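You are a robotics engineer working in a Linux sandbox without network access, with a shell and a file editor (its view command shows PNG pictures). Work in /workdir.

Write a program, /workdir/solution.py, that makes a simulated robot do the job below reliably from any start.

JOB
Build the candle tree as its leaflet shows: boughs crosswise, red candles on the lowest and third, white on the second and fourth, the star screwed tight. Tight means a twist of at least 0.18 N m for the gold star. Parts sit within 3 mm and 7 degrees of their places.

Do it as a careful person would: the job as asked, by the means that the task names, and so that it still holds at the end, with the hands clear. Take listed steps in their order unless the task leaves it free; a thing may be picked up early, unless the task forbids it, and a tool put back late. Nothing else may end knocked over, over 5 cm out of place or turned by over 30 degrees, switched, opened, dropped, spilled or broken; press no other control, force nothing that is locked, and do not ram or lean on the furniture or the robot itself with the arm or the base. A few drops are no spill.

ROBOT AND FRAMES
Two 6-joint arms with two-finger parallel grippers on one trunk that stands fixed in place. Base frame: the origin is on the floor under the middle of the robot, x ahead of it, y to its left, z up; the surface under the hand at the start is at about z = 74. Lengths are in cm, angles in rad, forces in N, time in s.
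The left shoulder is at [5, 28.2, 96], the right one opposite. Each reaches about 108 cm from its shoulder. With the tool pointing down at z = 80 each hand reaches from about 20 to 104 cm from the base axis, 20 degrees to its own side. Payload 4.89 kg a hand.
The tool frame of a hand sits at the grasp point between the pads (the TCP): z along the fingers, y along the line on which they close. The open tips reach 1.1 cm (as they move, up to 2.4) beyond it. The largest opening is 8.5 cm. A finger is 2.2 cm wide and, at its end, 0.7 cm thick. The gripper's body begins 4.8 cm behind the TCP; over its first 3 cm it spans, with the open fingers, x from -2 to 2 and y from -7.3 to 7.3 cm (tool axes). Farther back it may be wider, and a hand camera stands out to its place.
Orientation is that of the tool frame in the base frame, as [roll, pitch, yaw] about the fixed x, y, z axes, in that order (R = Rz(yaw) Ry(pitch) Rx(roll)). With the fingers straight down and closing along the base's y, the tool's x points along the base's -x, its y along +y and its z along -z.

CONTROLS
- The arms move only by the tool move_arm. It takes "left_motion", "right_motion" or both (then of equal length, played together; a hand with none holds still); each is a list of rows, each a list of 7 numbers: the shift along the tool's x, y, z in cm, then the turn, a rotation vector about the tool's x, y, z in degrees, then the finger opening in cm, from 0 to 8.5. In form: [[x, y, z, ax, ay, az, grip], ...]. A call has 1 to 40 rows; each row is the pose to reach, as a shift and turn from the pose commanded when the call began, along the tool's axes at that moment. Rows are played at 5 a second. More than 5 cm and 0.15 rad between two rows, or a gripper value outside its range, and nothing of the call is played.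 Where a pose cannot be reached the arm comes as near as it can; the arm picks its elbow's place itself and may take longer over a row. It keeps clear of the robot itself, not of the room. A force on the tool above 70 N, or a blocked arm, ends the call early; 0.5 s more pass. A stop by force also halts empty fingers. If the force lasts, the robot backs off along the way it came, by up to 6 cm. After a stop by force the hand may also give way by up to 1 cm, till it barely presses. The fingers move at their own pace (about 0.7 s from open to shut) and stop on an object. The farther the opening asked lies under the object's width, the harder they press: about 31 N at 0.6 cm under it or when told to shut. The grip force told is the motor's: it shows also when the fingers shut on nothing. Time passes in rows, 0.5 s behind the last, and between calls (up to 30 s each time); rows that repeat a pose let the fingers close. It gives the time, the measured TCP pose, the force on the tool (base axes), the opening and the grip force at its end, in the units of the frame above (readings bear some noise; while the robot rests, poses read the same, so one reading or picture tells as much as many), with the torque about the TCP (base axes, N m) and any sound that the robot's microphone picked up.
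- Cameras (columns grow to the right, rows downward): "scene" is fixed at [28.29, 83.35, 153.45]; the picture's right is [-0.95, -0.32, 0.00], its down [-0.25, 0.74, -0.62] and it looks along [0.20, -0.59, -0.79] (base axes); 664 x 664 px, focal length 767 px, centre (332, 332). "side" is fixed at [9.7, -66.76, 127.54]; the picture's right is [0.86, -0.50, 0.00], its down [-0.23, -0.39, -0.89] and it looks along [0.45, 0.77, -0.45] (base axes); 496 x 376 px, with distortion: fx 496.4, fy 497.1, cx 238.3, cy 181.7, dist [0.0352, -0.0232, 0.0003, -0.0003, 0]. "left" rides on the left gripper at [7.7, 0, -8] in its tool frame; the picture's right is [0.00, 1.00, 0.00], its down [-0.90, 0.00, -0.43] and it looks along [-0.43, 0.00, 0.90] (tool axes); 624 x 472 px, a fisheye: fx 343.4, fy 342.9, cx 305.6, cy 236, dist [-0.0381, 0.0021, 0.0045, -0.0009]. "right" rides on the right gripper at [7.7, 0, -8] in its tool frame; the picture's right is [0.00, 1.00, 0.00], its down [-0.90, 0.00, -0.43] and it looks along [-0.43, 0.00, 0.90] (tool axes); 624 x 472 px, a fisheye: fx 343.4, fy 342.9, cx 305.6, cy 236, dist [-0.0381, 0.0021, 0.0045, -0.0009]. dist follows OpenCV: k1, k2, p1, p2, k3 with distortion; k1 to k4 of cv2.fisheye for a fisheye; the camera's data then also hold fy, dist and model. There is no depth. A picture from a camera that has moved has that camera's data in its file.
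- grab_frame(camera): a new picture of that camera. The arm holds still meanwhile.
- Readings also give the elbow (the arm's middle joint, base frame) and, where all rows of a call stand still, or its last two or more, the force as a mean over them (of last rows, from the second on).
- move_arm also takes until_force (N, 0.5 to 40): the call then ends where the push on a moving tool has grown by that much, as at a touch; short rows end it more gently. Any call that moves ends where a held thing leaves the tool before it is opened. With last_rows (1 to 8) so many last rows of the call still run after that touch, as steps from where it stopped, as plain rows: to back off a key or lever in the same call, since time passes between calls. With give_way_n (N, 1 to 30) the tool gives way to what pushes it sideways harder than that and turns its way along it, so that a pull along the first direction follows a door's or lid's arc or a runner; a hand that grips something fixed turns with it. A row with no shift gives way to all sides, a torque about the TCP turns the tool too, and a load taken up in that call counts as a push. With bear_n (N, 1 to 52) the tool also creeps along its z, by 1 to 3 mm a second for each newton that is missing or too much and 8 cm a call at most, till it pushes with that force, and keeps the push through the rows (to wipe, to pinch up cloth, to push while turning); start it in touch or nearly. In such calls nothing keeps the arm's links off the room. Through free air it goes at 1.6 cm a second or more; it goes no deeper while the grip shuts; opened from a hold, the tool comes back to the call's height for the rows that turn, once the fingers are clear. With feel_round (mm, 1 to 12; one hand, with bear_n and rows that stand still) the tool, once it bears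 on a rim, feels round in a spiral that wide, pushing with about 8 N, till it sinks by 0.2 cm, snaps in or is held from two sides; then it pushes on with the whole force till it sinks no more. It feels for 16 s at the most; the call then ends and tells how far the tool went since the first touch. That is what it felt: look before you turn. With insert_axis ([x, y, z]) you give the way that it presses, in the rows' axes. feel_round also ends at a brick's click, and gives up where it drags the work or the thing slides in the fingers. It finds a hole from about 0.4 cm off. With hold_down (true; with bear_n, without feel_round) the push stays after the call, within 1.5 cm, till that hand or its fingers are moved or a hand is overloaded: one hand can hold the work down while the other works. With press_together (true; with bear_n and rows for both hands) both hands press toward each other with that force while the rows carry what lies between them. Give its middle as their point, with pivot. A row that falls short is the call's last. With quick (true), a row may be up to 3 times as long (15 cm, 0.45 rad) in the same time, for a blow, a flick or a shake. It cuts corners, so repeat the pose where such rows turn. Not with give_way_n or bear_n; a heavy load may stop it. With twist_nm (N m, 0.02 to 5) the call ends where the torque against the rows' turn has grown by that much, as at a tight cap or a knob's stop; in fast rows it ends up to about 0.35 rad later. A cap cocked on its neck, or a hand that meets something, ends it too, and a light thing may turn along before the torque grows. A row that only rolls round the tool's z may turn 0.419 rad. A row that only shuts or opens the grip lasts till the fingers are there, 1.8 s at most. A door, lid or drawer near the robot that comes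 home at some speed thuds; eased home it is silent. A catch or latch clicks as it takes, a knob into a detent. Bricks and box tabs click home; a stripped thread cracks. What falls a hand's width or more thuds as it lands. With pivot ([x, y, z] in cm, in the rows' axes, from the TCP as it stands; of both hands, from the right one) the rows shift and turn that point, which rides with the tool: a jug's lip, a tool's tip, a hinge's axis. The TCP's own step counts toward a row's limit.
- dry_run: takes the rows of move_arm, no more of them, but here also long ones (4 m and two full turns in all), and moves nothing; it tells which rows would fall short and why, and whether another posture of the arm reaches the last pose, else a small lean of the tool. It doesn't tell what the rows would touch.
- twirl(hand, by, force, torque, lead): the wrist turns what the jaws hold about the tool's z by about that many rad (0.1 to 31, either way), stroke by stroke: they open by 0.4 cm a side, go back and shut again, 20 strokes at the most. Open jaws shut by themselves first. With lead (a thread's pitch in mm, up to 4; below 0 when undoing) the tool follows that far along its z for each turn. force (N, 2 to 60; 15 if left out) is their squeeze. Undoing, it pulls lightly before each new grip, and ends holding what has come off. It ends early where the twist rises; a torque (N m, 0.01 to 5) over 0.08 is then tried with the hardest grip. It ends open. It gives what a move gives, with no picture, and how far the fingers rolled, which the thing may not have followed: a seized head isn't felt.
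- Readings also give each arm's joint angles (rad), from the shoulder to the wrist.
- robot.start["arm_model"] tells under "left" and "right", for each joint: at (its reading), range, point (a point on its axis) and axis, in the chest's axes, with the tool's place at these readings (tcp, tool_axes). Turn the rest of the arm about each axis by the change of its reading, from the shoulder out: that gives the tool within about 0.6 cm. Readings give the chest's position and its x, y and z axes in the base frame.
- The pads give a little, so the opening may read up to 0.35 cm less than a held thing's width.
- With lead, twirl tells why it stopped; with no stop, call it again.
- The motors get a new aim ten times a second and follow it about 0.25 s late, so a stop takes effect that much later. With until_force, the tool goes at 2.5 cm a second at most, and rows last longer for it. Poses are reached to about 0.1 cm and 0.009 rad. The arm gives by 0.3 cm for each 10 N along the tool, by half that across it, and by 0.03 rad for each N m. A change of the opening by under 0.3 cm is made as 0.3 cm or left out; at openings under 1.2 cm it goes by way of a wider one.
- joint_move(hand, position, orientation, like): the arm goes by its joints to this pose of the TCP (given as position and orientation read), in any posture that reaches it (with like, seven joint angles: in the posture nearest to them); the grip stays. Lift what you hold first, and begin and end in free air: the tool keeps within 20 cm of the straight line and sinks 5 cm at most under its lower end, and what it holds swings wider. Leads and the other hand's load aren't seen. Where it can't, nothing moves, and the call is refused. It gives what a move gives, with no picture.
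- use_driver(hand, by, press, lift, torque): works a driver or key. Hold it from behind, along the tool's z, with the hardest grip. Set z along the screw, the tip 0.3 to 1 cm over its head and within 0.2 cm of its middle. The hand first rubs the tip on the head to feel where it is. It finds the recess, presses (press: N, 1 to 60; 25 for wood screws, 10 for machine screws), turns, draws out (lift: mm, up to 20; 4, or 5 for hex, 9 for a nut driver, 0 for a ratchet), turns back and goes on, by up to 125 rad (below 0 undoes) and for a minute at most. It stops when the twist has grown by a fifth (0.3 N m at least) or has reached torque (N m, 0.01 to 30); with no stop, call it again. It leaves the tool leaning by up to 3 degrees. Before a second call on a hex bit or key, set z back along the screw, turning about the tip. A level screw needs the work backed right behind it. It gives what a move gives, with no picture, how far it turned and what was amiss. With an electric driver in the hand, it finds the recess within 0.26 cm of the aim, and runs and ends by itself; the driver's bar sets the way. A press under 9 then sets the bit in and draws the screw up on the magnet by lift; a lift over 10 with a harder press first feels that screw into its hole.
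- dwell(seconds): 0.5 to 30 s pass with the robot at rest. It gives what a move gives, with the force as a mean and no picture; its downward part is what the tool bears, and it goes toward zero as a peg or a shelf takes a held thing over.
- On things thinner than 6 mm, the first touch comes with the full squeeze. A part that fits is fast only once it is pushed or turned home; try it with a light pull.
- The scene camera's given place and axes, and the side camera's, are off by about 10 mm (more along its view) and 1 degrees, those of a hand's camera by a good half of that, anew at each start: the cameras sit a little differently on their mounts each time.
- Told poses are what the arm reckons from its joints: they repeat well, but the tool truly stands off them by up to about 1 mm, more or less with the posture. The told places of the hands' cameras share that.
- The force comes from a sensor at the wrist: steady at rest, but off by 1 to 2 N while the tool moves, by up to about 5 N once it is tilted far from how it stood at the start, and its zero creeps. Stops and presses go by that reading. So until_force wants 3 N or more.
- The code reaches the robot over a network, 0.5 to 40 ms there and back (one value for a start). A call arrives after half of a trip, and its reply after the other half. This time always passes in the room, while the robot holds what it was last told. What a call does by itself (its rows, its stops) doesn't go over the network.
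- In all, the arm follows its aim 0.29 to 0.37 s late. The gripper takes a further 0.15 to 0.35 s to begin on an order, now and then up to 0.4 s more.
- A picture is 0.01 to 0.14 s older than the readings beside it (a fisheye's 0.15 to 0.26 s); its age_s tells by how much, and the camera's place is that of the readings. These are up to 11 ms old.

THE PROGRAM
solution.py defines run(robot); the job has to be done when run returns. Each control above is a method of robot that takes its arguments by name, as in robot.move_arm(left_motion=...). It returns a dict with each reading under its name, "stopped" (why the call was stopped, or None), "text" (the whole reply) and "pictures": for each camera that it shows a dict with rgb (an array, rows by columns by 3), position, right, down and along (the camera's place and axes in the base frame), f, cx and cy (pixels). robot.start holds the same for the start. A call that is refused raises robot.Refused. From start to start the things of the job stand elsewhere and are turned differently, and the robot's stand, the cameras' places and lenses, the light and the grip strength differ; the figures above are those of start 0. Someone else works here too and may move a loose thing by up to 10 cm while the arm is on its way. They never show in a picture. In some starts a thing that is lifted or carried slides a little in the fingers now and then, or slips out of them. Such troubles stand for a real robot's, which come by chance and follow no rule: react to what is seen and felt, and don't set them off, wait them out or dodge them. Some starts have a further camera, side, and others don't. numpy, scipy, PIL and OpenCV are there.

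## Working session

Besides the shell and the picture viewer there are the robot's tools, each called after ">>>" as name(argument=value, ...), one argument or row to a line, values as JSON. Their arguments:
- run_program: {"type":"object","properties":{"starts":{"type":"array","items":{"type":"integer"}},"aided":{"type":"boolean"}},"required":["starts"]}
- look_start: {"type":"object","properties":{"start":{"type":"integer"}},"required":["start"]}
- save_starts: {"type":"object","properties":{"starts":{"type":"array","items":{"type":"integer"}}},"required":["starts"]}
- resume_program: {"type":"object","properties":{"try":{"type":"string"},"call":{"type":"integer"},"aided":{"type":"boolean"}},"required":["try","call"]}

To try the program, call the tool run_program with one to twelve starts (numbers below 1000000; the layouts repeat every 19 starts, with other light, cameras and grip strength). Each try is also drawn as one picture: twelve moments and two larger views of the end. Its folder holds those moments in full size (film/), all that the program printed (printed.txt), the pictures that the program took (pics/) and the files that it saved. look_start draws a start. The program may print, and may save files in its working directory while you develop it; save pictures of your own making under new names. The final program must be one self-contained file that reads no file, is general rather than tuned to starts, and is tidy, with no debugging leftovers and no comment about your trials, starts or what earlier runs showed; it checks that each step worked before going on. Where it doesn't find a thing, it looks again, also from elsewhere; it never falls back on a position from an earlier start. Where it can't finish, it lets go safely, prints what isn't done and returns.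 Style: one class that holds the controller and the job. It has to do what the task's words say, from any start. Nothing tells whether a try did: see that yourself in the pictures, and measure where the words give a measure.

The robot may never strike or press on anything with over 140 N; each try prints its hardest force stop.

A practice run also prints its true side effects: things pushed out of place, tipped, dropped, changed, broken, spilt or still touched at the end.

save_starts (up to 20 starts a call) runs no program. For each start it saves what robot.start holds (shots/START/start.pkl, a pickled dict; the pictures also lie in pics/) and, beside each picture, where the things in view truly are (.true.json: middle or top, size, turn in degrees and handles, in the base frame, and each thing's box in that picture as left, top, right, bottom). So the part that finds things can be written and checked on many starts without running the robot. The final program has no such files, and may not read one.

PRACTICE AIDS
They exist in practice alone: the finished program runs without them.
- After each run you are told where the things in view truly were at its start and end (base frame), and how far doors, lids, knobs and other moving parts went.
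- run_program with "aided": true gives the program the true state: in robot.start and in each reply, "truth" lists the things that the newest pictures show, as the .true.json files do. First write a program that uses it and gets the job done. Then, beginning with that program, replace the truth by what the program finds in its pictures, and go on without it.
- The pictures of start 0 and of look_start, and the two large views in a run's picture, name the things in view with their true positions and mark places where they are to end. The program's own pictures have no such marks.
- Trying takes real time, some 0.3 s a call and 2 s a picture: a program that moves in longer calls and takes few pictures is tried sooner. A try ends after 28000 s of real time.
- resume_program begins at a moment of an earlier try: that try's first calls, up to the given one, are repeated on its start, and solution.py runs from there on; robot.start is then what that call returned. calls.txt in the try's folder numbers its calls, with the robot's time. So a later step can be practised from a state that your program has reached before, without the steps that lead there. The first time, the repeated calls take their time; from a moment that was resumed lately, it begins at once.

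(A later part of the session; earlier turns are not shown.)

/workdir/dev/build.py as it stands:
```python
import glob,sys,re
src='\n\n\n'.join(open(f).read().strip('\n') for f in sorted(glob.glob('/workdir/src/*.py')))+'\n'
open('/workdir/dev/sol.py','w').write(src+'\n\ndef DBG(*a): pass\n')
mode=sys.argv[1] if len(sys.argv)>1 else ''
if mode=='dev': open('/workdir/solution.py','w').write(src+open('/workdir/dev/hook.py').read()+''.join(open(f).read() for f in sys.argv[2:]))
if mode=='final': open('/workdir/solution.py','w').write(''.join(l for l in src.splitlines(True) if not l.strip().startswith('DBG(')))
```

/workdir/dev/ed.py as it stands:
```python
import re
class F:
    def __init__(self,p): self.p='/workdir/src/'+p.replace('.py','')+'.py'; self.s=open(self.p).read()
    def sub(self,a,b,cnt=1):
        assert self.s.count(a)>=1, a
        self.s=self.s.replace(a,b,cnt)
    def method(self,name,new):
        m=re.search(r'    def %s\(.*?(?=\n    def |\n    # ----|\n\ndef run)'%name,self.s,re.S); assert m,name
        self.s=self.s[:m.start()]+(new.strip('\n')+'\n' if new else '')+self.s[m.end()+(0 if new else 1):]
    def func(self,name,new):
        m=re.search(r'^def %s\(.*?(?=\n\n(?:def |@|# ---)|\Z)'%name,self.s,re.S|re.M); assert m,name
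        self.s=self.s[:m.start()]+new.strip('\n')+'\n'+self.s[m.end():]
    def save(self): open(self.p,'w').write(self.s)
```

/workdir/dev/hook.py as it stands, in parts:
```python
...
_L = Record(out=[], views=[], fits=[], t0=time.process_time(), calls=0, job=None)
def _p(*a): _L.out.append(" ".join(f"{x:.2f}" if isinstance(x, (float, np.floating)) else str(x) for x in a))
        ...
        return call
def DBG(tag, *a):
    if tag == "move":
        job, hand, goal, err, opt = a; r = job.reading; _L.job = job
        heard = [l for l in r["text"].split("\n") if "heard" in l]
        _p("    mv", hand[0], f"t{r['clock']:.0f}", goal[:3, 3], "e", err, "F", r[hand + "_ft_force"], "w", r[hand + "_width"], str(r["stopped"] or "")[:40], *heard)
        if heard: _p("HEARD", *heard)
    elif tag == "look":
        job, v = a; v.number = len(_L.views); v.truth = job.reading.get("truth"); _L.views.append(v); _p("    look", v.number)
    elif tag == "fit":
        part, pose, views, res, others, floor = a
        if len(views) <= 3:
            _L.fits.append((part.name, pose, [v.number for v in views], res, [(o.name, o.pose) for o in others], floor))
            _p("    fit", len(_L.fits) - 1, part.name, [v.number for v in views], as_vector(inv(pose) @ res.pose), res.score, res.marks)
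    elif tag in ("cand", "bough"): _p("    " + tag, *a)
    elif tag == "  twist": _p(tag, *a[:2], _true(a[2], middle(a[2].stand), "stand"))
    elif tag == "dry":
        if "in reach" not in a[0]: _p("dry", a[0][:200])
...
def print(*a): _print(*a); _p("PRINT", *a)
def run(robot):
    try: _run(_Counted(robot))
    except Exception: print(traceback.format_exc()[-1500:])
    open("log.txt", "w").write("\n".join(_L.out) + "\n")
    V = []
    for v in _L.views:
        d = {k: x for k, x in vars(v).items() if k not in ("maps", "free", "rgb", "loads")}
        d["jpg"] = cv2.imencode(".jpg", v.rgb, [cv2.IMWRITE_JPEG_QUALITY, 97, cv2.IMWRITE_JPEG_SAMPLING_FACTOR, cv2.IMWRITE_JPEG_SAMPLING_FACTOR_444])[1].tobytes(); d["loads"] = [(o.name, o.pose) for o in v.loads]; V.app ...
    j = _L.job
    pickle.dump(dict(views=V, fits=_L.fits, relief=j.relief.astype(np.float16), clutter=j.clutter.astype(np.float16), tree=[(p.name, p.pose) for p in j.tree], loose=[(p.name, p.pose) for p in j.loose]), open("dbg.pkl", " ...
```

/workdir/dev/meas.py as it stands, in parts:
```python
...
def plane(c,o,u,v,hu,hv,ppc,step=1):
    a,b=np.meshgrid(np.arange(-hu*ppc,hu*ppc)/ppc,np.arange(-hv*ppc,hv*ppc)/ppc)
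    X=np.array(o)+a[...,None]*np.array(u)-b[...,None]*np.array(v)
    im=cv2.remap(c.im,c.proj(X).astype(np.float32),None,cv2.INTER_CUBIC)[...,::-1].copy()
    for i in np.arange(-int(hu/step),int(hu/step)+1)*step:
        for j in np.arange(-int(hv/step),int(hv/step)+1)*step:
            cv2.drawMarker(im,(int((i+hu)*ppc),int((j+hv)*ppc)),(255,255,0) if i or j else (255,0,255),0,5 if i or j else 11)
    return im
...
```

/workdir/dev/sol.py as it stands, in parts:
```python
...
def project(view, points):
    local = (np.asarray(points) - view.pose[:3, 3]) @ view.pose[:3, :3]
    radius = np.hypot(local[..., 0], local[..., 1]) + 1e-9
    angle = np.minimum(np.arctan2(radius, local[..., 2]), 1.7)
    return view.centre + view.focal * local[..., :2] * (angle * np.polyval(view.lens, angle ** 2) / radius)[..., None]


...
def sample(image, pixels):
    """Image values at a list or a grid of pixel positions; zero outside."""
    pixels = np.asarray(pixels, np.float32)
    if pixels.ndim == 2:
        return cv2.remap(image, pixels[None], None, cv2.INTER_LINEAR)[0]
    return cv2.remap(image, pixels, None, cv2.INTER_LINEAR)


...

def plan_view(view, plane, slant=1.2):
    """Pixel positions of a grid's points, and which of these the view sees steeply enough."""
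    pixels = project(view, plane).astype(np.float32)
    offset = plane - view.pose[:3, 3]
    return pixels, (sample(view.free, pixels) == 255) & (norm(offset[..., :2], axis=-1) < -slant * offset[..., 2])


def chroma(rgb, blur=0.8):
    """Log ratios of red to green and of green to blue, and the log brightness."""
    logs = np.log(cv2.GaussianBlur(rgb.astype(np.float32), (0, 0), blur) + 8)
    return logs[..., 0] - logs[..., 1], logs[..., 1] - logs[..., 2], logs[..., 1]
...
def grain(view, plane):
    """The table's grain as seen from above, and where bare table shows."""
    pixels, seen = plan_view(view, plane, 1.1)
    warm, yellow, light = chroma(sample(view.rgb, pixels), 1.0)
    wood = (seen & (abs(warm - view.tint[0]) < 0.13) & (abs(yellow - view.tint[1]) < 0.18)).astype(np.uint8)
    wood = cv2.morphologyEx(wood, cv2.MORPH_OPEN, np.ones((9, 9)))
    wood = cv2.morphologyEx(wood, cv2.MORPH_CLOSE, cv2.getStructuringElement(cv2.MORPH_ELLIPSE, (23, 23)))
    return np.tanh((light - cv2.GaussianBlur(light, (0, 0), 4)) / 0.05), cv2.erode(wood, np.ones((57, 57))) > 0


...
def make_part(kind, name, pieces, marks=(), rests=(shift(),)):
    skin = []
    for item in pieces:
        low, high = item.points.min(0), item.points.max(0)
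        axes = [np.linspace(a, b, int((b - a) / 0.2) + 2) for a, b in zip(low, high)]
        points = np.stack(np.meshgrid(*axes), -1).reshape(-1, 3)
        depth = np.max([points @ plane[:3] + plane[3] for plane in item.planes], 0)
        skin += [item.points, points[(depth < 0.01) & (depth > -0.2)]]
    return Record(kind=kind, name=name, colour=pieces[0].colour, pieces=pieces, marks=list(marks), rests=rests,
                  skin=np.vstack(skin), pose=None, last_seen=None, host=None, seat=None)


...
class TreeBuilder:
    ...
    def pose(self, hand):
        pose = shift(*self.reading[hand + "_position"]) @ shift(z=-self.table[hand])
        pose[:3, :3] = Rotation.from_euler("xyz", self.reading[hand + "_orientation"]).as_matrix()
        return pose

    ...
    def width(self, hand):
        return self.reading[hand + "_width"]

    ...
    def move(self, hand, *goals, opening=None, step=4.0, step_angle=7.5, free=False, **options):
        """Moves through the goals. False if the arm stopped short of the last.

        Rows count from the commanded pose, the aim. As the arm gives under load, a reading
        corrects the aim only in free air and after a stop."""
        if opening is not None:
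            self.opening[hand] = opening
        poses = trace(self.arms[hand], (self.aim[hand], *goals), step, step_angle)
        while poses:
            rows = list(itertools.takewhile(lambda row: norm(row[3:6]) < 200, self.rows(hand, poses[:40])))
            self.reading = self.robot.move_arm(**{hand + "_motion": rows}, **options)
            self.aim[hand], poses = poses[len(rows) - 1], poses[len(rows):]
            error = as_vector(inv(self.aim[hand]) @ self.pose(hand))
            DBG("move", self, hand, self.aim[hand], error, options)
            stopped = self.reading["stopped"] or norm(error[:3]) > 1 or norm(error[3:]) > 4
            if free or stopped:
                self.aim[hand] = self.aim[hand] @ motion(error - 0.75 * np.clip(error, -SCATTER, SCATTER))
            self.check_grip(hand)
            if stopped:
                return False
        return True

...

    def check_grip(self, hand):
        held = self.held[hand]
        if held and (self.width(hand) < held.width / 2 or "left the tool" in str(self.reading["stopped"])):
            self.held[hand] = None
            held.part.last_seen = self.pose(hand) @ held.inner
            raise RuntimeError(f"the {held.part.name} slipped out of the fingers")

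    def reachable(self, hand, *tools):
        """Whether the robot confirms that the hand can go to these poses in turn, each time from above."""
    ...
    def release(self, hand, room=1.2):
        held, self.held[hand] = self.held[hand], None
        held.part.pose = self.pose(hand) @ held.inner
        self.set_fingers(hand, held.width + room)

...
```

>>> run_program(
  starts=[35,36,38,39,40,41,42,48,49,52,53,56],
)

```text
start 35: the program did not end by itself; ended at 881 s after 548 calls; force stops 0; side effects: none; picture: runs/036_start35/film.png
truly, at the start (base frame, cm): red tree stand middle [53.6, 10.6, 85.5], turned -2.0 degrees; longest green bough middle [56.2, 38.3, 74.6], turned -4.0 degrees; red candle middle [50.2, -19.2, 77.3], turned 119.0 degrees; red candle middle [56.3, -20.9, 77.3], turned 119.0 degrees; wooden bead middle [43.6, -32.8, 75.2], turned 160.0 degrees; long green bough middle [42.6, 45.6, 74.6], turned 4.0 degrees; white candle middle [54.6, -27.1, 77.3], turned 119.0 degrees; white candle middle [60.7, -28.8, 77.3], turned 119.0 degrees; wooden bead middle [75.5, -21.2, 75.2], turned 131.0 degrees; middle green bough middle [64.3, 22.1, 74.6], turned -92.0 degrees; red candle middle [56.8, -31.0, 77.3], turned 119.0 degrees; red candle middle [54.2, -17.0, 77.3], turned 119.0 degrees; wooden bead middle [52.3, -0.9, 75.2], turned -41.0 degrees; short green bough middle [42.0, 11.7, 74.6], turned -88.0 degrees; white candle middle [52.4, -23.1, 77.3], turned 119.0 degrees; white candle middle [58.5, -24.9, 77.3], turned 119.0 degrees
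truly, at the end (base frame, cm): red tree stand middle [53.6, 10.6, 85.5], turned -2.0 degrees; longest green bough middle [53.6, 10.6, 77.8], turned 89.0 degrees; red candle middle [53.4, 3.2, 87.6], turned 178.0 degrees; red candle middle [53.8, 18.0, 87.6], turned 178.0 degrees; wooden bead middle [34.3, -32.0, 75.2], turned 161.0 degrees; long green bough middle [53.6, 10.6, 81.5], turned 179.0 degrees; white candle middle [61.9, 3.1, 74.7], turned 45.0 degrees; white candle middle [44.2, 10.8, 83.9], turned -141.0 degrees; wooden bead middle [53.6, 10.6, 87.0], turned 72.0 degrees; middle green bough middle [53.6, 10.6, 85.2], turned 88.0 degrees; red candle middle [53.4, -0.8, 80.2], turned 132.0 degrees; red candle middle [53.9, 22.0, 80.2], turned 133.0 degrees; wooden bead middle [62.0, -11.0, 75.2], turned -43.0 degrees; short green bough middle [53.6, 10.6, 88.9], turned -2.0 degrees; white candle middle [52.5, -23.0, 77.3], turned 119.0 degrees; white candle middle [58.6, -24.7, 77.3], turned 119.0 degrees
Trying again: the bead is not where it was.

start 36: the program ran to its end; ended at 1394 s after 797 calls; force stops 0; side effects: none; picture: runs/036_start36/film.png
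truly, at the start (base frame, cm): red tree stand middle [56.8, 7.2, 85.5], turned -75.0 degrees; longest green bough middle [50.2, 34.9, 74.6], turned -15.0 degrees; red candle middle [55.2, -6.5, 77.3], turned 102.0 degrees; red candle middle [60.6, -9.9, 77.3], turned 102.0 degrees; wooden bead middle [43.3, 5.8, 75.2], turned -18.0 degrees; long green bough middle [47.5, 52.8, 74.6], turned 175.0 degrees; white candle middle [57.1, -15.3, 77.3], turned 102.0 degrees; white candle middle [62.5, -18.7, 77.3], turned 102.0 degrees; wooden bead middle [39.3, -8.8, 75.2], turned 22.0 degrees; middle green bough middle [53.7, 21.6, 74.6], turned -14.0 degrees; red candle middle [58.1, -19.7, 77.3], turned 102.0 degrees; red candle middle [59.6, -5.5, 77.3], turned 102.0 degrees; wooden bead middle [67.8, -29.4, 75.2], turned -152.0 degrees; short green bough middle [39.8, 44.3, 74.6], turned -174.0 degrees; white candle middle [56.2, -10.9, 77.3], turned 102.0 degrees; white candle middle [61.5, -14.3, 77.3], turned 102.0 degrees
truly, at the end (base frame, cm): red tree stand middle [54.5, 8.2, 85.5], turned -75.0 degrees; longest green bough middle [54.6, 8.2, 77.8], turned -164.0 degrees; red candle middle [65.5, 11.4, 80.2], turned 117.0 degrees; red candle middle [47.4, 6.2, 87.6], turned 121.0 degrees; wooden bead middle [54.6, 8.2, 90.7], turned -90.0 degrees; long green bough middle [54.6, 8.2, 81.5], turned -74.0 degrees; white candle middle [57.2, -0.9, 83.9], turned 150.0 degrees; white candle middle [53.2, 13.4, 91.3], turned 69.0 degrees; wooden bead middle [54.5, 8.2, 94.4], turned 143.0 degrees; middle green bough middle [54.5, 8.2, 85.2], turned 16.0 degrees; red candle middle [61.7, 10.2, 87.6], turned 74.0 degrees; red candle middle [43.7, 5.0, 80.2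], turned -30.0 degrees; wooden bead middle [54.6, 8.2, 83.3], turned -178.0 degrees; short green bough middle [54.6, 8.2, 88.9], turned -75.0 degrees; white candle middle [51.9, 17.2, 83.9], turned 119.0 degrees; white candle middle [56.0, 3.0, 91.3], turned 58.0 degrees
Trying again: something is in the way of the left hand.
The candle tree is built and its star is tight.

start 38: the program ran to its end; ended at 1238 s after 738 calls; force stops 0; side effects: none; picture: runs/036_start38/film.png
truly, at the start (base frame, cm): red tree stand middle [50.3, 9.1, 85.5], turned 103.0 degrees; longest green bough middle [54.9, 44.5, 74.6], turned 3.0 degrees; red candle middle [64.8, -1.9, 77.3], turned 87.0 degrees; red candle middle [69.0, -6.6, 77.3], turned 87.0 degrees; wooden bead middle [56.3, 23.1, 75.2], turned 64.0 degrees; long green bough middle [50.7, 56.7, 74.6], turned -4.0 degrees; white candle middle [64.3, -10.9, 77.3], turned 87.0 degrees; white candle middle [68.5, -15.6, 77.3], turned 87.0 degrees; wooden bead middle [38.4, -16.8, 75.2], turned 76.0 degrees; middle green bough middle [62.6, 32.1, 74.6], turned -9.0 degrees; red candle middle [64.0, -15.4, 77.3], turned 87.0 degrees; red candle middle [69.3, -2.1, 77.3], turned 87.0 degrees; wooden bead middle [79.0, -14.2, 75.2], turned -139.0 degrees; short green bough middle [64.3, 50.5, 74.6], turned 0.0 degrees; white candle middle [64.5, -6.4, 77.3], turned 87.0 degrees; white candle middle [68.8, -11.1, 77.3], turned 87.0 degrees
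truly, at the end (base frame, cm): red tree stand middle [50.3, 9.1, 85.5], turned 103.0 degrees; longest green bough middle [50.2, 9.1, 77.8], turned -77.0 degrees; red candle middle [47.6, 20.2, 80.2], turned 98.0 degrees; red candle middle [48.5, 16.3, 87.6], turned 12.0 degrees; wooden bead middle [50.2, 9.1, 79.6], turned 91.0 degrees; long green bough middle [50.3, 9.0, 81.5], turned -167.0 degrees; white candle middle [59.5, 11.1, 83.9], turned 53.0 degrees; white candle middle [55.5, 10.2, 91.3], turned 56.0 degrees; wooden bead middle [50.2, 9.1, 87.0], turned 122.0 degrees; middle green bough middle [50.2, 9.1, 85.2], turned -77.0 degrees; red candle middle [52.9, -2.1, 80.2], turned 57.0 degrees; red candle middle [51.9, 1.9, 87.6], turned 53.0 degrees; wooden bead middle [50.2, 9.0, 94.4], turned 171.0 degrees; short green bough middle [50.3, 9.1, 88.9], turned -168.0 degrees; white candle middle [41.1, 7.0, 83.9], turned 102.0 degrees; white candle middle [45.0, 7.9, 91.3], turned 67.0 degrees
The candle tree is built and its star is tight.

start 39: the program ran to its end; ended at 1365 s after 779 calls; force stops 0; side effects: none; picture: runs/036_start39/film.png
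truly, at the start (base frame, cm): red tree stand middle [45.4, 18.3, 85.5], turned 96.0 degrees; longest green bough middle [47.0, 49.3, 74.6], turned 5.0 degrees; red candle middle [58.2, 0.8, 77.3], turned 90.0 degrees; red candle middle [62.7, -3.7, 77.3], turned 90.0 degrees; wooden bead middle [52.0, -13.5, 75.2], turned 12.0 degrees; long green bough middle [44.2, 62.2, 74.6], turned 168.0 degrees; white candle middle [58.2, -8.2, 77.3], turned 90.0 degrees; white candle middle [62.7, -12.7, 77.3], turned 90.0 degrees; wooden bead middle [43.7, -0.4, 75.2], turned -51.0 degrees; middle green bough middle [61.2, 27.5, 74.6], turned -68.0 degrees; red candle middle [58.2, -12.7, 77.3], turned 90.0 degrees; red candle middle [62.7, 0.8, 77.3], turned 90.0 degrees; wooden bead middle [43.1, 5.6, 75.2], turned -6.0 degrees; short green bough middle [50.1, 55.3, 74.6], turned 0.0 degrees; white candle middle [58.2, -3.7, 77.3], turned 90.0 degrees; white candle middle [62.7, -8.2, 77.3], turned 90.0 degrees
truly, at the end (base frame, cm): red tree stand middle [45.4, 18.3, 85.5], turned 96.0 degrees; longest green bough middle [45.4, 18.3, 77.8], turned -84.0 degrees; red candle middle [44.1, 29.6, 80.2], turned 51.0 degrees; red candle middle [46.2, 10.9, 87.6], turned 50.0 degrees; wooden bead middle [45.4, 18.3, 87.0], turned -29.0 degrees; long green bough middle [45.4, 18.3, 81.5], turned 6.0 degrees; white candle middle [50.7, 18.9, 91.3], turned 95.0 degrees; white candle middle [36.0, 17.3, 83.9], turned 6.0 degrees; wooden bead middle [45.3, 18.3, 83.3], turned -73.0 degrees; middle green bough middle [45.4, 18.3, 85.2], turned -84.0 degrees; red candle middle [46.6, 7.0, 80.2], turned 52.0 degrees; red candle middle [44.6, 25.7, 87.6], turned 96.0 degrees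; wooden bead middle [45.4, 18.4, 90.7], turned 33.0 degrees; short green bough middle [45.4, 18.4, 88.9], turned -174.0 degrees; white candle middle [40.0, 17.8, 91.3], turned -175.0 degrees; white candle middle [54.7, 19.3, 83.9], turned 96.0 degrees
Trying again: the bead is not where it was.
The candle tree is built and its star is tight.

start 40: the program ran to its end; ended at 1357 s after 778 calls; force stops 0; side effects: none; picture: runs/036_start40/film.png
truly, at the start (base frame, cm): red tree stand middle [46.0, 18.0, 85.5], turned -168.0 degrees; longest green bough middle [45.4, 46.8, 74.6], turned 9.0 degrees; red candle middle [58.4, -5.8, 77.3], turned 82.0 degrees; red candle middle [62.2, -10.9, 77.3], turned 82.0 degrees; wooden bead middle [56.9, 1.2, 75.2], turned 28.0 degrees; long green bough middle [47.9, 54.8, 74.6], turned -2.0 degrees; white candle middle [57.1, -14.7, 77.3], turned 82.0 degrees; white candle middle [61.0, -19.8, 77.3], turned 82.0 degrees; wooden bead middle [45.8, 5.5, 75.2], turned 53.0 degrees; middle green bough middle [50.6, 39.0, 74.6], turned -3.0 degrees; red candle middle [56.5, -19.1, 77.3], turned 82.0 degrees; red candle middle [62.9, -6.4, 77.3], turned 82.0 degrees; wooden bead middle [51.0, -28.8, 75.2], turned -136.0 degrees; short green bough middle [46.1, 31.8, 74.6], turned 175.0 degrees; white candle middle [57.8, -10.2, 77.3], turned 82.0 degrees; white candle middle [61.6, -15.3, 77.3], turned 82.0 degrees
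truly, at the end (base frame, cm): red tree stand middle [45.9, 18.0, 85.5], turned -168.0 degrees; longest green bough middle [46.0, 17.9, 77.8], turned -77.0 degrees; red candle middle [43.5, 29.1, 80.2], turned 59.0 degrees; red candle middle [47.5, 10.7, 87.6], turned 4.0 degrees; wooden bead middle [46.0, 18.0, 87.0], turned -137.0 degrees; long green bough middle [46.0, 18.0, 81.5], turned -168.0 degrees; white candle middle [51.2, 19.1, 91.3], turned 90.0 degrees; white candle middle [55.2, 19.9, 83.9], turned 44.0 degrees; wooden bead middle [46.0, 18.0, 83.3], turned 49.0 degrees; middle green bough middle [46.0, 18.0, 85.2], turned -78.0 degrees; red candle middle [44.5, 25.2, 87.6], turned 11.0 degrees; red candle middle [48.4, 6.8, 80.2], turned 60.0 degrees; wooden bead middle [46.0, 17.9, 94.4], turned 40.0 degrees; short green bough middle [45.9, 18.0, 88.9], turned 12.0 degrees; white candle middle [36.8, 16.0, 83.9], turned -1.0 degrees; white candle middle [40.6, 16.9, 91.3], turned 59.0 degrees
Trying again: the 14 cm bough is not where it was.
The candle tree is built and its star is tight.

start 41: the program ran to its end; ended at 1268 s after 710 calls; force stops 0; side effects: none; picture: runs/036_start41/film.png
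truly, at the start (base frame, cm): red tree stand middle [51.3, 13.0, 85.5], turned 138.0 degrees; longest green bough middle [54.8, 39.1, 74.6], turned 1.0 degrees; red candle middle [58.6, -10.2, 77.3], turned 90.0 degrees; red candle middle [63.1, -14.7, 77.3], turned 90.0 degrees; wooden bead middle [34.4, 24.4, 75.2], turned 115.0 degrees; long green bough middle [47.9, 50.9, 74.6], turned -1.0 degrees; white candle middle [58.6, -19.2, 77.3], turned 90.0 degrees; white candle middle [63.1, -23.7, 77.3], turned 90.0 degrees; wooden bead middle [50.2, -24.1, 75.2], turned -123.0 degrees; middle green bough middle [49.2, 26.1, 74.6], turned -1.0 degrees; red candle middle [58.6, -23.7, 77.3], turned 90.0 degrees; red candle middle [63.1, -10.2, 77.3], turned 90.0 degrees; wooden bead middle [44.9, -26.7, 75.2], turned 2.0 degrees; short green bough middle [52.2, 45.1, 74.6], turned 0.0 degrees; white candle middle [58.6, -14.7, 77.3], turned 90.0 degrees; white candle middle [63.1, -19.2, 77.3], turned 90.0 degrees
truly, at the end (base frame, cm): red tree stand middle [51.3, 13.0, 85.5], turned 138.0 degrees; longest green bough middle [51.4, 13.0, 77.8], turned 49.0 degrees; red candle middle [58.9, 21.6, 80.2], turned 4.0 degrees; red candle middle [46.4, 7.5, 87.6], turned 138.0 degrees; wooden bead middle [51.3, 13.1, 83.3], turned 123.0 degrees; long green bough middle [51.3, 13.0, 81.5], turned 139.0 degrees; white candle middle [47.3, 16.6, 91.3], turned 167.0 degrees; white candle middle [44.3, 19.2, 83.9], turned 48.0 degrees; wooden bead middle [51.3, 13.0, 90.7], turned -19.0 degrees; middle green bough middle [51.3, 13.0, 85.2], turned 48.0 degrees; red candle middle [43.9, 4.4, 80.2], turned 3.0 degrees; red candle middle [56.3, 18.5, 87.6], turned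 77.0 degrees; wooden bead middle [51.3, 13.0, 87.0], turned -130.0 degrees; short green bough middle [51.3, 13.0, 88.9], turned -42.0 degrees; white candle middle [55.3, 9.3, 91.3], turned 77.0 degrees; white candle middle [58.4, 6.8, 83.9], turned 139.0 degrees
The candle tree is built and its star is tight.

start 42: the program ran to its end; ended at 1394 s after 736 calls; force stops 0; side effects: none; picture: runs/036_start42/film.png
truly, at the start (base frame, cm): red tree stand middle [55.8, 18.0, 85.5], turned -95.0 degrees; longest green bough middle [64.6, 55.3, 74.6], turned -3.0 degrees; red candle middle [55.0, 5.9, 77.3], turned 69.0 degrees; red candle middle [57.7, 0.1, 77.3], turned 69.0 degrees; wooden bead middle [38.6, 4.6, 75.2], turned -167.0 degrees; long green bough middle [43.8, 63.3, 74.6], turned 5.0 degrees; white candle middle [51.9, -2.5, 77.3], turned 69.0 degrees; white candle middle [54.5, -8.3, 77.3], turned 69.0 degrees; wooden bead middle [59.2, -14.9, 75.2], turned -31.0 degrees; middle green bough middle [57.2, 36.4, 74.6], turned 79.0 degrees; red candle middle [50.3, -6.7, 77.3], turned 69.0 degrees; red candle middle [59.2, 4.3, 77.3], turned 69.0 degrees; wooden bead middle [49.0, 35.0, 75.2], turned -145.0 degrees; short green bough middle [64.6, 41.0, 74.6], turned 98.0 degrees; white candle middle [53.4, 1.7, 77.3], turned 69.0 degrees; white candle middle [56.1, -4.1, 77.3], turned 69.0 degrees
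truly, at the end (base frame, cm): red tree stand middle [49.8, 17.2, 85.5], turned -93.0 degrees; longest green bough middle [49.8, 17.1, 77.8], turned -94.0 degrees; red candle middle [50.6, 28.5, 80.2], turned 70.0 degrees; red candle middle [49.2, 9.7, 87.6], turned 83.0 degrees; wooden bead middle [49.9, 17.2, 87.0], turned -113.0 degrees; long green bough middle [49.9, 17.1, 81.5], turned 176.0 degrees; white candle middle [59.2, 16.5, 83.9], turned 168.0 degrees; white candle middle [44.5, 17.6, 91.3], turned 52.0 degrees; wooden bead middle [49.8, 17.1, 94.4], turned -37.0 degrees; middle green bough middle [49.9, 17.1, 85.2], turned -95.0 degrees; red candle middle [50.5, 24.5, 87.6], turned 112.0 degrees; red candle middle [49.1, 5.8, 80.2], turned 37.0 degrees; wooden bead middle [49.9, 17.2, 83.3], turned 30.0 degrees; short green bough middle [49.8, 17.1, 88.9], turned 175.0 degrees; white candle middle [40.5, 17.7, 83.9], turned -134.0 degrees; white candle middle [55.2, 16.7, 91.3], turned 97.0 degrees
Trying again: the left hand was stopped on its way.
Trying again: the stand is not where it was.
The candle tree is built and its star is tight.

start 48: the program ran to its end; ended at 1495 s after 861 calls; force stops 0; side effects: none; picture: runs/036_start48/film.png
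truly, at the start (base frame, cm): red tree stand middle [38.8, 27.1, 85.5], turned 178.0 degrees; longest green bough middle [57.3, 54.7, 74.6], turned -4.0 degrees; red candle middle [51.6, 2.9, 77.3], turned 73.0 degrees; red candle middle [54.6, -2.7, 77.3], turned 73.0 degrees; wooden bead middle [49.8, 23.3, 75.2], turned -102.0 degrees; long green bough middle [42.6, 67.3, 74.6], turned 2.0 degrees; white candle middle [49.0, -5.7, 77.3], turned 73.0 degrees; white candle middle [52.0, -11.3, 77.3], turned 73.0 degrees; wooden bead middle [39.7, 15.1, 75.2], turned 147.0 degrees; middle green bough middle [38.8, 41.7, 74.6], turned 24.0 degrees; red candle middle [47.7, -10.0, 77.3], turned 73.0 degrees; red candle middle [55.9, 1.6, 77.3], turned 73.0 degrees; wooden bead middle [61.2, -17.7, 75.2], turned 5.0 degrees; short green bough middle [48.1, 62.2, 74.6], turned -1.0 degrees; white candle middle [50.3, -1.4, 77.3], turned 73.0 degrees; white candle middle [53.3, -7.0, 77.3], turned 73.0 degrees
truly, at the end (base frame, cm): red tree stand middle [38.8, 27.1, 85.5], turned 177.0 degrees; longest green bough middle [38.8, 27.1, 77.8], turned 177.0 degrees; red candle middle [50.2, 26.6, 80.2], turned 132.0 degrees; red candle middle [31.4, 27.5, 87.6], turned 86.0 degrees; wooden bead middle [38.9, 27.1, 90.7], turned -35.0 degrees; long green bough middle [38.9, 27.1, 81.5], turned 87.0 degrees; white candle middle [39.2, 32.4, 91.3], turned 132.0 degrees; white candle middle [38.4, 17.7, 83.9], turned 88.0 degrees; wooden bead middle [38.8, 27.1, 79.6], turned -66.0 degrees; middle green bough middle [38.8, 27.1, 85.2], turned -3.0 degrees; red candle middle [46.2, 26.7, 87.6], turned 85.0 degrees; red candle middle [27.4, 27.6, 80.2], turned -21.0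 degrees; wooden bead middle [38.9, 27.0, 87.0], turned -138.0 degrees; short green bough middle [38.9, 27.0, 88.9], turned -93.0 degrees; white candle middle [39.3, 36.4, 83.9], turned 87.0 degrees; white candle middle [38.5, 21.7, 91.3], turned 144.0 degrees
Trying again: something is in the way of the left hand.
The candle tree is built and its star is tight.

start 49: the program ran to its end; ended at 1804 s after 1187 calls; force stops 0; side effects: none; picture: runs/036_start49/film.png
truly, at the start (base frame, cm): red tree stand middle [63.8, 12.4, 85.5], turned 167.0 degrees; longest green bough middle [60.9, 49.9, 74.6], turned 2.0 degrees; red candle middle [63.2, 0.8, 77.3], turned 90.0 degrees; red candle middle [67.8, -3.7, 77.3], turned 90.0 degrees; wooden bead middle [51.4, 25.3, 75.2], turned 94.0 degrees; long green bough middle [57.5, 61.1, 74.6], turned -1.0 degrees; white candle middle [63.3, -8.2, 77.3], turned 90.0 degrees; white candle middle [67.8, -12.7, 77.3], turned 90.0 degrees; wooden bead middle [51.9, -3.2, 75.2], turned 141.0 degrees; middle green bough middle [54.9, 44.2, 74.6], turned -2.0 degrees; red candle middle [63.3, -12.7, 77.3], turned 90.0 degrees; red candle middle [67.7, 0.8, 77.3], turned 90.0 degrees; wooden bead middle [40.9, 9.5, 75.2], turned 104.0 degrees; short green bough middle [50.4, 55.9, 74.6], turned 1.0 degrees; white candle middle [63.3, -3.7, 77.3], turned 90.0 degrees; white candle middle [67.8, -8.2, 77.3], turned 90.0 degrees
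truly, at the end (base frame, cm): red tree stand middle [63.9, 22.3, 85.5], turned 166.0 degrees; longest green bough middle [63.9, 22.3, 77.8], turned 76.0 degrees; red candle middle [61.1, 11.3, 80.2], turned 30.0 degrees; red candle middle [62.0, 15.1, 87.6], turned 76.0 degrees; wooden bead middle [63.9, 22.3, 79.6], turned 165.0 degrees; long green bough middle [63.9, 22.3, 81.5], turned 165.0 degrees; white candle middle [73.0, 19.9, 83.9], turned 165.0 degrees; white candle middle [69.1, 20.9, 91.3], turned 79.0 degrees; wooden bead middle [63.9, 22.3, 90.7], turned 123.0 degrees; middle green bough middle [63.9, 22.3, 85.2], turned 76.0 degrees; red candle middle [65.7, 29.4, 87.6], turned 121.0 degrees; red candle middle [66.8, 33.4, 80.2], turned 121.0 degrees; wooden bead middle [63.9, 22.3, 87.0], turned 163.0 degrees; short green bough middle [63.9, 22.3, 88.9], turned 165.0 degrees; white candle middle [54.8, 24.7, 83.9], turned 166.0 degrees; white candle middle [58.7, 23.7, 91.3], turned 151.0 degrees
Trying again: the stand is not where it was.
Trying again: the star does not go onto the stud.
Trying again: the star does not go onto the stud.
Trying again: the star does not go onto the stud.
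Trying again: the star does not go onto the stud.
Trying again: the star does not go onto the stud.
Trying again: the star does not go onto the stud.
The candle tree is built and its star is tight.

start 52: the program did not end by itself; ended at 645 s after 356 calls; force stops 0; side effects: tr base is still touched; picture: runs/036_start52/film.png
truly, at the start (base frame, cm): red tree stand middle [54.7, 15.8, 85.5], turned -136.0 degrees; longest green bough middle [53.8, 48.5, 74.6], turned -170.0 degrees; red candle middle [62.1, 0.3, 77.3], turned 85.0 degrees; red candle middle [66.2, -4.6, 77.3], turned 85.0 degrees; wooden bead middle [41.4, 5.3, 75.2], turned 121.0 degrees; long green bough middle [50.8, 60.5, 74.6], turned 0.0 degrees; white candle middle [61.4, -8.7, 77.3], turned 85.0 degrees; white candle middle [65.5, -13.6, 77.3], turned 85.0 degrees; wooden bead middle [52.6, -3.1, 75.2], turned -50.0 degrees; middle green bough middle [50.8, 35.3, 74.6], turned 175.0 degrees; red candle middle [61.0, -13.2, 77.3], turned 85.0 degrees; red candle middle [66.6, -0.1, 77.3], turned 85.0 degrees; wooden bead middle [54.5, -12.1, 75.2], turned -177.0 degrees; short green bough middle [53.0, 55.3, 74.6], turned 0.0 degrees; white candle middle [61.7, -4.2, 77.3], turned 85.0 degrees; white candle middle [65.8, -9.1, 77.3], turned 85.0 degrees
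truly, at the end (base frame, cm): red tree stand middle [37.8, 63.2, 102.5], turned -135.0 degrees; longest green bough middle [37.7, 63.2, 94.8], turned -135.0 degrees; red candle middle [62.1, 0.3, 77.3], turned 85.0 degrees; red candle middle [66.2, -4.6, 77.3], turned 85.0 degrees; wooden bead middle [37.7, 63.2, 96.6], turned 117.0 degrees; long green bough middle [50.8, 60.5, 74.6], turned 0.0 degrees; white candle middle [61.4, -8.7, 77.3], turned 85.0 degrees; white candle middle [65.5, -13.6, 77.3], turned 85.0 degrees; wooden bead middle [41.2, -29.1, 75.2], turned -66.0 degrees; middle green bough middle [50.8, 35.3, 74.6], turned 175.0 degrees; red candle middle [61.0, -13.2, 77.3], turned 85.0 degrees; red candle middle [66.6, -0.1, 77.3], turned 85.0 degrees; wooden bead middle [54.5, -12.1, 75.2], turned -177.0 degrees; short green bough middle [53.0, 55.3, 74.6], turned 0.0 degrees; white candle middle [61.7, -4.2, 77.3], turned 85.0 degrees; white candle middle [65.8, -9.1, 77.3], turned 85.0 degrees
Trying again: the bead slipped out of the fingers.
Trying again: the stand is not where it was.
Trying again: the stand is not where it was.
Trying again: the stand is not where it was.
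Trying again: the stand is not where it was.

start 53: the program ran to its end; ended at 1395 s after 808 calls; force stops 0; side effects: none; picture: runs/036_start53/film.png
truly, at the start (base frame, cm): red tree stand middle [34.8, 34.9, 85.5], turned 155.0 degrees; longest green bough middle [41.9, 53.6, 74.6], turned -1.0 degrees; red candle middle [48.1, 12.1, 77.3], turned 54.0 degrees; red candle middle [49.2, 5.8, 77.3], turned 54.0 degrees; wooden bead middle [31.8, -12.3, 75.2], turned -121.0 degrees; long green bough middle [44.1, 67.1, 74.6], turned -4.0 degrees; white candle middle [42.9, 4.8, 77.3], turned 54.0 degrees; white candle middle [43.9, -1.5, 77.3], turned 54.0 degrees; wooden bead middle [44.2, -8.2, 75.2], turned -81.0 degrees; middle green bough middle [46.4, 47.0, 74.6], turned 0.0 degrees; red candle middle [40.3, 1.1, 77.3], turned 54.0 degrees; red candle middle [51.8, 9.5, 77.3], turned 54.0 degrees; wooden bead middle [39.3, -11.9, 75.2], turned 0.0 degrees; short green bough middle [41.9, 59.8, 74.6], turned -1.0 degrees; white candle middle [45.5, 8.4, 77.3], turned 54.0 degrees; white candle middle [46.5, 2.2, 77.3], turned 54.0 degrees
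truly, at the end (base frame, cm): red tree stand middle [37.3, 34.8, 85.5], turned 155.0 degrees; longest green bough middle [37.3, 34.9, 77.8], turned -25.0 degrees; red candle middle [44.0, 31.6, 87.6], turned 72.0 degrees; red candle middle [47.6, 29.9, 80.2], turned 107.0 degrees; wooden bead middle [37.3, 34.8, 87.0], turned 19.0 degrees; long green bough middle [37.3, 34.8, 81.5], turned 64.0 degrees; white candle middle [33.2, 26.4, 83.9], turned 72.0 degrees; white candle middle [34.9, 29.9, 91.3], turned 99.0 degrees; wooden bead middle [37.3, 34.8, 94.4], turned 42.0 degrees; middle green bough middle [37.3, 34.8, 85.2], turned 154.0 degrees; red candle middle [30.7, 38.1, 87.6], turned 100.0 degrees; red candle middle [27.0, 39.8, 80.2], turned 101.0 degrees; wooden bead middle [37.3, 34.8, 90.7], turned 76.0 degrees; short green bough middle [37.3, 34.8, 88.9], turned 64.0 degrees; white candle middle [41.4, 43.3, 83.9], turned 62.0 degrees; white candle middle [39.7, 39.6, 91.3], turned 78.0 degrees
Trying again: the 10 cm bough is not where it was.
The candle tree is built and its star is tight.

start 56: the program ran to its end; ended at 1445 s after 810 calls; force stops 0; side effects: none; picture: runs/036_start56/film.png
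truly, at the start (base frame, cm): red tree stand middle [52.8, 8.9, 85.5], turned 2.0 degrees; longest green bough middle [62.3, 30.9, 74.6], turned 88.0 degrees; red candle middle [57.7, -8.6, 77.3], turned 96.0 degrees; red candle middle [62.6, -12.6, 77.3], turned 96.0 degrees; wooden bead middle [53.7, -28.6, 75.2], turned -106.0 degrees; long green bough middle [42.3, 51.9, 74.6], turned -3.0 degrees; white candle middle [58.6, -17.5, 77.3], turned 96.0 degrees; white candle middle [63.6, -21.5, 77.3], turned 96.0 degrees; wooden bead middle [43.6, -20.3, 75.2], turned 138.0 degrees; middle green bough middle [36.9, 2.4, 74.6], turned -75.0 degrees; red candle middle [59.1, -22.0, 77.3], turned 96.0 degrees; red candle middle [62.2, -8.1, 77.3], turned 96.0 degrees; wooden bead middle [50.9, -4.5, 75.2], turned 2.0 degrees; short green bough middle [46.1, 39.6, 74.6], turned 9.0 degrees; white candle middle [58.2, -13.1, 77.3], turned 96.0 degrees; white candle middle [63.1, -17.1, 77.3], turned 96.0 degrees
truly, at the end (base frame, cm): red tree stand middle [52.7, 9.0, 85.5], turned 1.0 degrees; longest green bough middle [52.8, 9.0, 77.8], turned 91.0 degrees; red candle middle [52.5, 20.4, 80.2], turned 137.0 degrees; red candle middle [52.8, 1.6, 87.6], turned 91.0 degrees; wooden bead middle [52.7, 9.0, 94.4], turned -106.0 degrees; long green bough middle [52.8, 9.0, 81.5], turned -180.0 degrees; white candle middle [43.4, 8.9, 83.9], turned 47.0 degrees; white candle middle [47.3, 9.0, 91.3], turned 135.0 degrees; wooden bead middle [52.7, 9.0, 87.0], turned -174.0 degrees; middle green bough middle [52.8, 9.0, 85.2], turned 91.0 degrees; red candle middle [52.7, 16.4, 87.6], turned 56.0 degrees; red candle middle [53.0, -2.4, 80.2], turned 138.0 degrees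; wooden bead middle [52.8, 9.0, 83.3], turned 91.0 degrees; short green bough middle [52.7, 9.0, 88.9], turned 0.0 degrees; white candle middle [62.2, 9.0, 83.9], turned 9.0 degrees; white candle middle [58.1, 9.0, 91.3], turned 67.0 degrees
Trying again: the bead is not where it was.
The candle tree is built and its star is tight.
```

```bash
cd /workdir && python dev/build.py final; free -m; cat /sys/fs/cgroup/memory.max /sys/fs/cgroup/memory.events 2>/dev/null; tail -n 3 runs/036_start35/printed.txt runs/036_start52/printed.txt; ls runs/036_start35 runs/036_start52; tail -n 4 runs/036_start35/calls.txt runs/036_start52/calls.txt; ls runs/036_start52/pics | grep png | tr '\n' ' ' | cut -c400-1500
```

```text
               total        used        free      shared  buff/cache   available
Mem:            3984         363        3147          13         705        3621
Swap:              0           0           0
==> runs/036_start35/printed.txt <==
Trying again: the bead is not where it was.

==> runs/036_start52/printed.txt <==
Trying again: the stand is not where it was.
Trying again: the stand is not where it was.
Trying again: the stand is not where it was.
runs/036_start35:
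calls.txt
film
film.png
map23.png
pics
printed.txt
snap10_418.pkl
snap11_466.pkl
snap12_492.pkl
snap13_518.pkl
snap1_149.pkl
snap2_177.pkl
snap3_204.pkl
snap4_231.pkl
snap5_278.pkl
snap6_305.pkl
snap7_332.pkl
snap8_364.pkl
snap9_391.pkl
solution.py

runs/036_start52:
calls.txt
film
film.png
map100.png
map23.png
map41.png
map51.png
map57.png
map65.png
map73.png
map79.png
map86.png
map94.png
pics
printed.txt
snap1_114.pkl
solution.py
==> runs/036_start35/calls.txt <==
545 878.8 s grab_frame
546 880.3 s move_arm
547 881.3 s dwell
548 881.3 s grab_frame

==> runs/036_start52/calls.txt <==
353 632.2 s grab_frame
354 644.0 s move_arm
355 645.1 s dwell
356 645.2 s grab_frame
png 102_left.png 108_left.png 113_left.png 122_left.png 136_left.png 140_left.png 145_left.png 153_left.png 162_left.png 165_left.png 168_left.png 172_left.png 175_left.png 178_left.png 181_left.png 187_right.png 191_right.png 199_right.png 204_left.png 207_left.png 210_left.png 213_left.png 216_left.png 220_left.png 223_left.png 235_right.png 238_right.png 241_right.png 244_right.png 247_right.png 250_right.png 254_right.png 258_left.png 261_left.png 264_left.png 267_left.png 271_left.png 274_left.png 277_left.png 282_right.png 286_left.png 289_left.png 292_left.png 295_left.png 298_left.png 302_left.png 305_left.png 309_right.png 312_right.png 316_right.png 319_right.png 322_right.png 325_right.png 329_right.png 332_right.png 335_right.png 338_right.png 341_right.png 344_right.png 347_right.png 352_left.png 356_left.png 359_left.png 362_left.png 365_left.png 368_left.png 371_left.png 374_left.png 379_right.png 382_right.png 385_right.png 388_right.png 391_right.png 394_right.png 398_right.png 
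```

View /workdir/runs/036_start52/film.png

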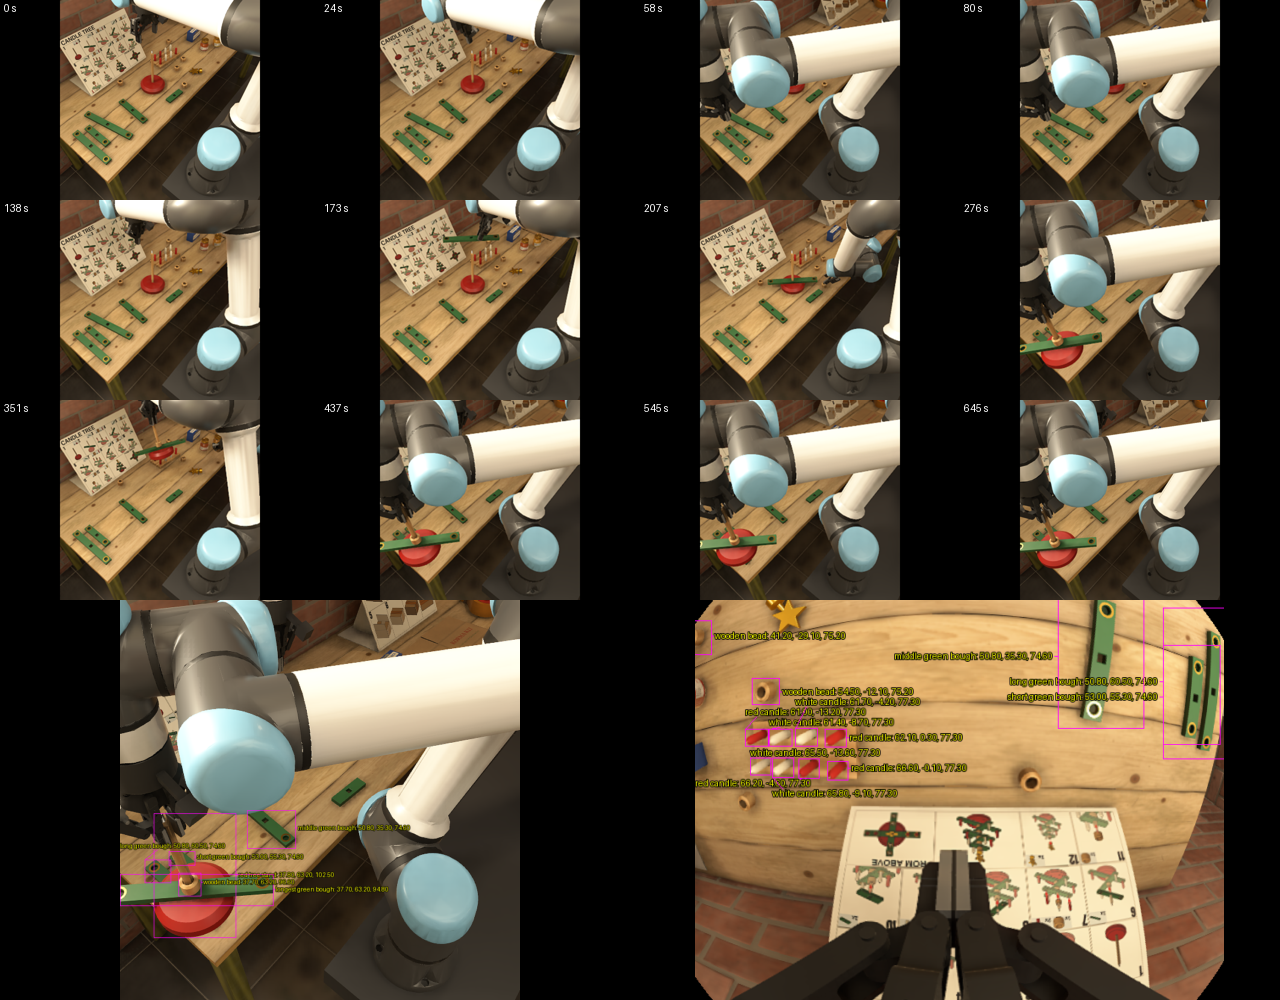

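```bash
cd /workdir && cat > dev/e.py <<'EOF'
from ed import F
f = F('1_geometry')
f.func('plan_view', '''def plan_view(view, plane, slant=1.2):
    """Pixel positions of a grid's points, and which of these the view sees steeply enough."""
    pixels, steep = [], []
    for strip in np.array_split(plane, 1 + plane.size // 100000):  # in strips, to save memory
        offset = strip - view.pose[:3, 3]
        pixels.append(project(view, strip).astype(np.float32))
        steep.append(norm(offset[..., :2], axis=-1) < -slant * offset[..., 2])
    pixels = np.concatenate(pixels)
    return pixels, (sample(view.free, pixels) == 255) & np.concatenate(steep)
''')
f.save()
f = F('2_survey')
f.sub('''    return np.tanh((light - cv2.GaussianBlur(light, (0, 0), 4)) / 0.05), cv2.erode(wood, np.ones((57, 57))) > 0
''', '''    detail = np.tanh((light - cv2.GaussianBlur(light, (0, 0), 4)) / 0.05)
    return np.uint8(128 + 127 * detail), cv2.erode(wood, np.ones((57, 57))) > 0
''')
f.save()
f = F('3_parts')
f.sub('''np.max([points @ plane[:3] + plane[3] for plane in item.planes], 0)''', '''functools.reduce(np.maximum, (points @ plane[:3] + plane[3] for plane in item.planes))''')
f.save()
f = F('6_job')
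f.method('check_grip', '''    def check_grip(self, hand):
        """Notices a slip. The fingers then open, as they may have shut on the post instead."""
        held = self.held[hand]
        if held and (self.width(hand) < held.width / 2 or "left the tool" in str(self.reading["stopped"])):
            self.release(hand)
            held.part.pose, held.part.last_seen = None, held.part.pose
            raise RuntimeError(f"the {held.part.name} slipped out of the fingers")
''')
f.save()
s = open('/workdir/dev/hook.py').read()
s = s.replace('''v.truth = job.reading.get("truth"); _L.views.append(v); _p("    look", v.number)''',
 '''v.truth = job.reading.get("truth"); _L.views.append(v); _p("    look", v.number)
        if v.number > 50 and v.number % 10 == 0: _L.views[:-5] = [_pack(w) for w in _L.views[:-5]]''')
s = s.replace('''def DBG(tag, *a):''', '''def _pack(v):
    if isinstance(v, dict): return v
    d = {k: x for k, x in vars(v).items() if k not in ("maps", "free", "rgb", "loads")}
    d["jpg"] = cv2.imencode(".jpg", v.rgb, [cv2.IMWRITE_JPEG_QUALITY, 97, cv2.IMWRITE_JPEG_SAMPLING_FACTOR, cv2.IMWRITE_JPEG_SAMPLING_FACTOR_444])[1].tobytes(); d["loads"] = [(o.name, o.pose) for o in v.loads]
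    return d
def DBG(tag, *a):
    if tag in ("added", "stock"): open("log.txt", "w").write("\\n".join(_L.out) + "\\n")''')
i, j = s.index('    V = []\n'), s.index('    j = _L.job')
s = s[:i] + '    V = [_pack(v) for v in _L.views]\n' + s[j:]
s = s.replace('''    open("log.txt", "w").write("\\n".join(_L.out) + "\\n")
    V =''', '''    import resource; _p("MEM", resource.getrusage(0).ru_maxrss // 1024)
    open("log.txt", "w").write("\\n".join(_L.out) + "\\n")
    V =''')
s = s.replace('''f"t{r['clock']:.0f}", goal[:3, 3]''', '''f"t{r['clock']:.0f} c{_L.calls}", goal[:3, 3]''')
open('/workdir/dev/hook.py', 'w').write(s)
EOF
cd dev && python e.py && python t_mem.py; cd ..; python dev/build.py final; python - <<'EOF'
import cv2, numpy as np, glob
fs = sorted(glob.glob('/workdir/runs/036_start35/film/*.png')); print([f.split('/')[-1] for f in fs])
print([f.split('/')[-1][:-4] for f in sorted(glob.glob('/workdir/runs/036_start35/pics/*.png'))][60:])
EOF
```

```text
import ('94720 kB', '94720 kB', 1)
views ('129788 kB', '129788 kB', 1)
job ('138276 kB', '139996 kB', 1)
cal ('179740 kB', '261388 kB', 5) [-0.55  0.56  0.51  0.01 -0.07 -0.07] 0.0006678873869523845
stock ('221992 kB', '221992 kB', 27) 0
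site ('221992 kB', '221992 kB', 28)
['00_0s.png', '01_28s.png', '02_72s.png', '03_127s.png', '04_159s.png', '05_206s.png', '06_296s.png', '07_369s.png', '08_461s.png', '09_573s.png', '10_785s.png', '11_881s.png']
['314_left', '320_left', '324_left', '331_left', '343_left', '348_right', '353_right', '360_right', '363_right', '367_right', '371_right', '377_right', '381_right', '388_right', '391_right', '396_right', '401_right', '405_right', '410_left', '414_left', '422_left', '433_left', '439_right', '443_right', '450_right', '462_right', '467_right', '471_right', '478_right', '481_right', '485_right', '490_right', '493_right', '496_right', '499_right', '502_right', '505_right', '508_right', '511_right', '515_right', '519_right', '527_right', '530_right', '534_right', '538_right', '543_right', '547_right', '555_right', '565_right', '570_right', '574_right', '577_right', '580_right', '583_right', '587_right', '590_right', '593_right', '596_right']
```

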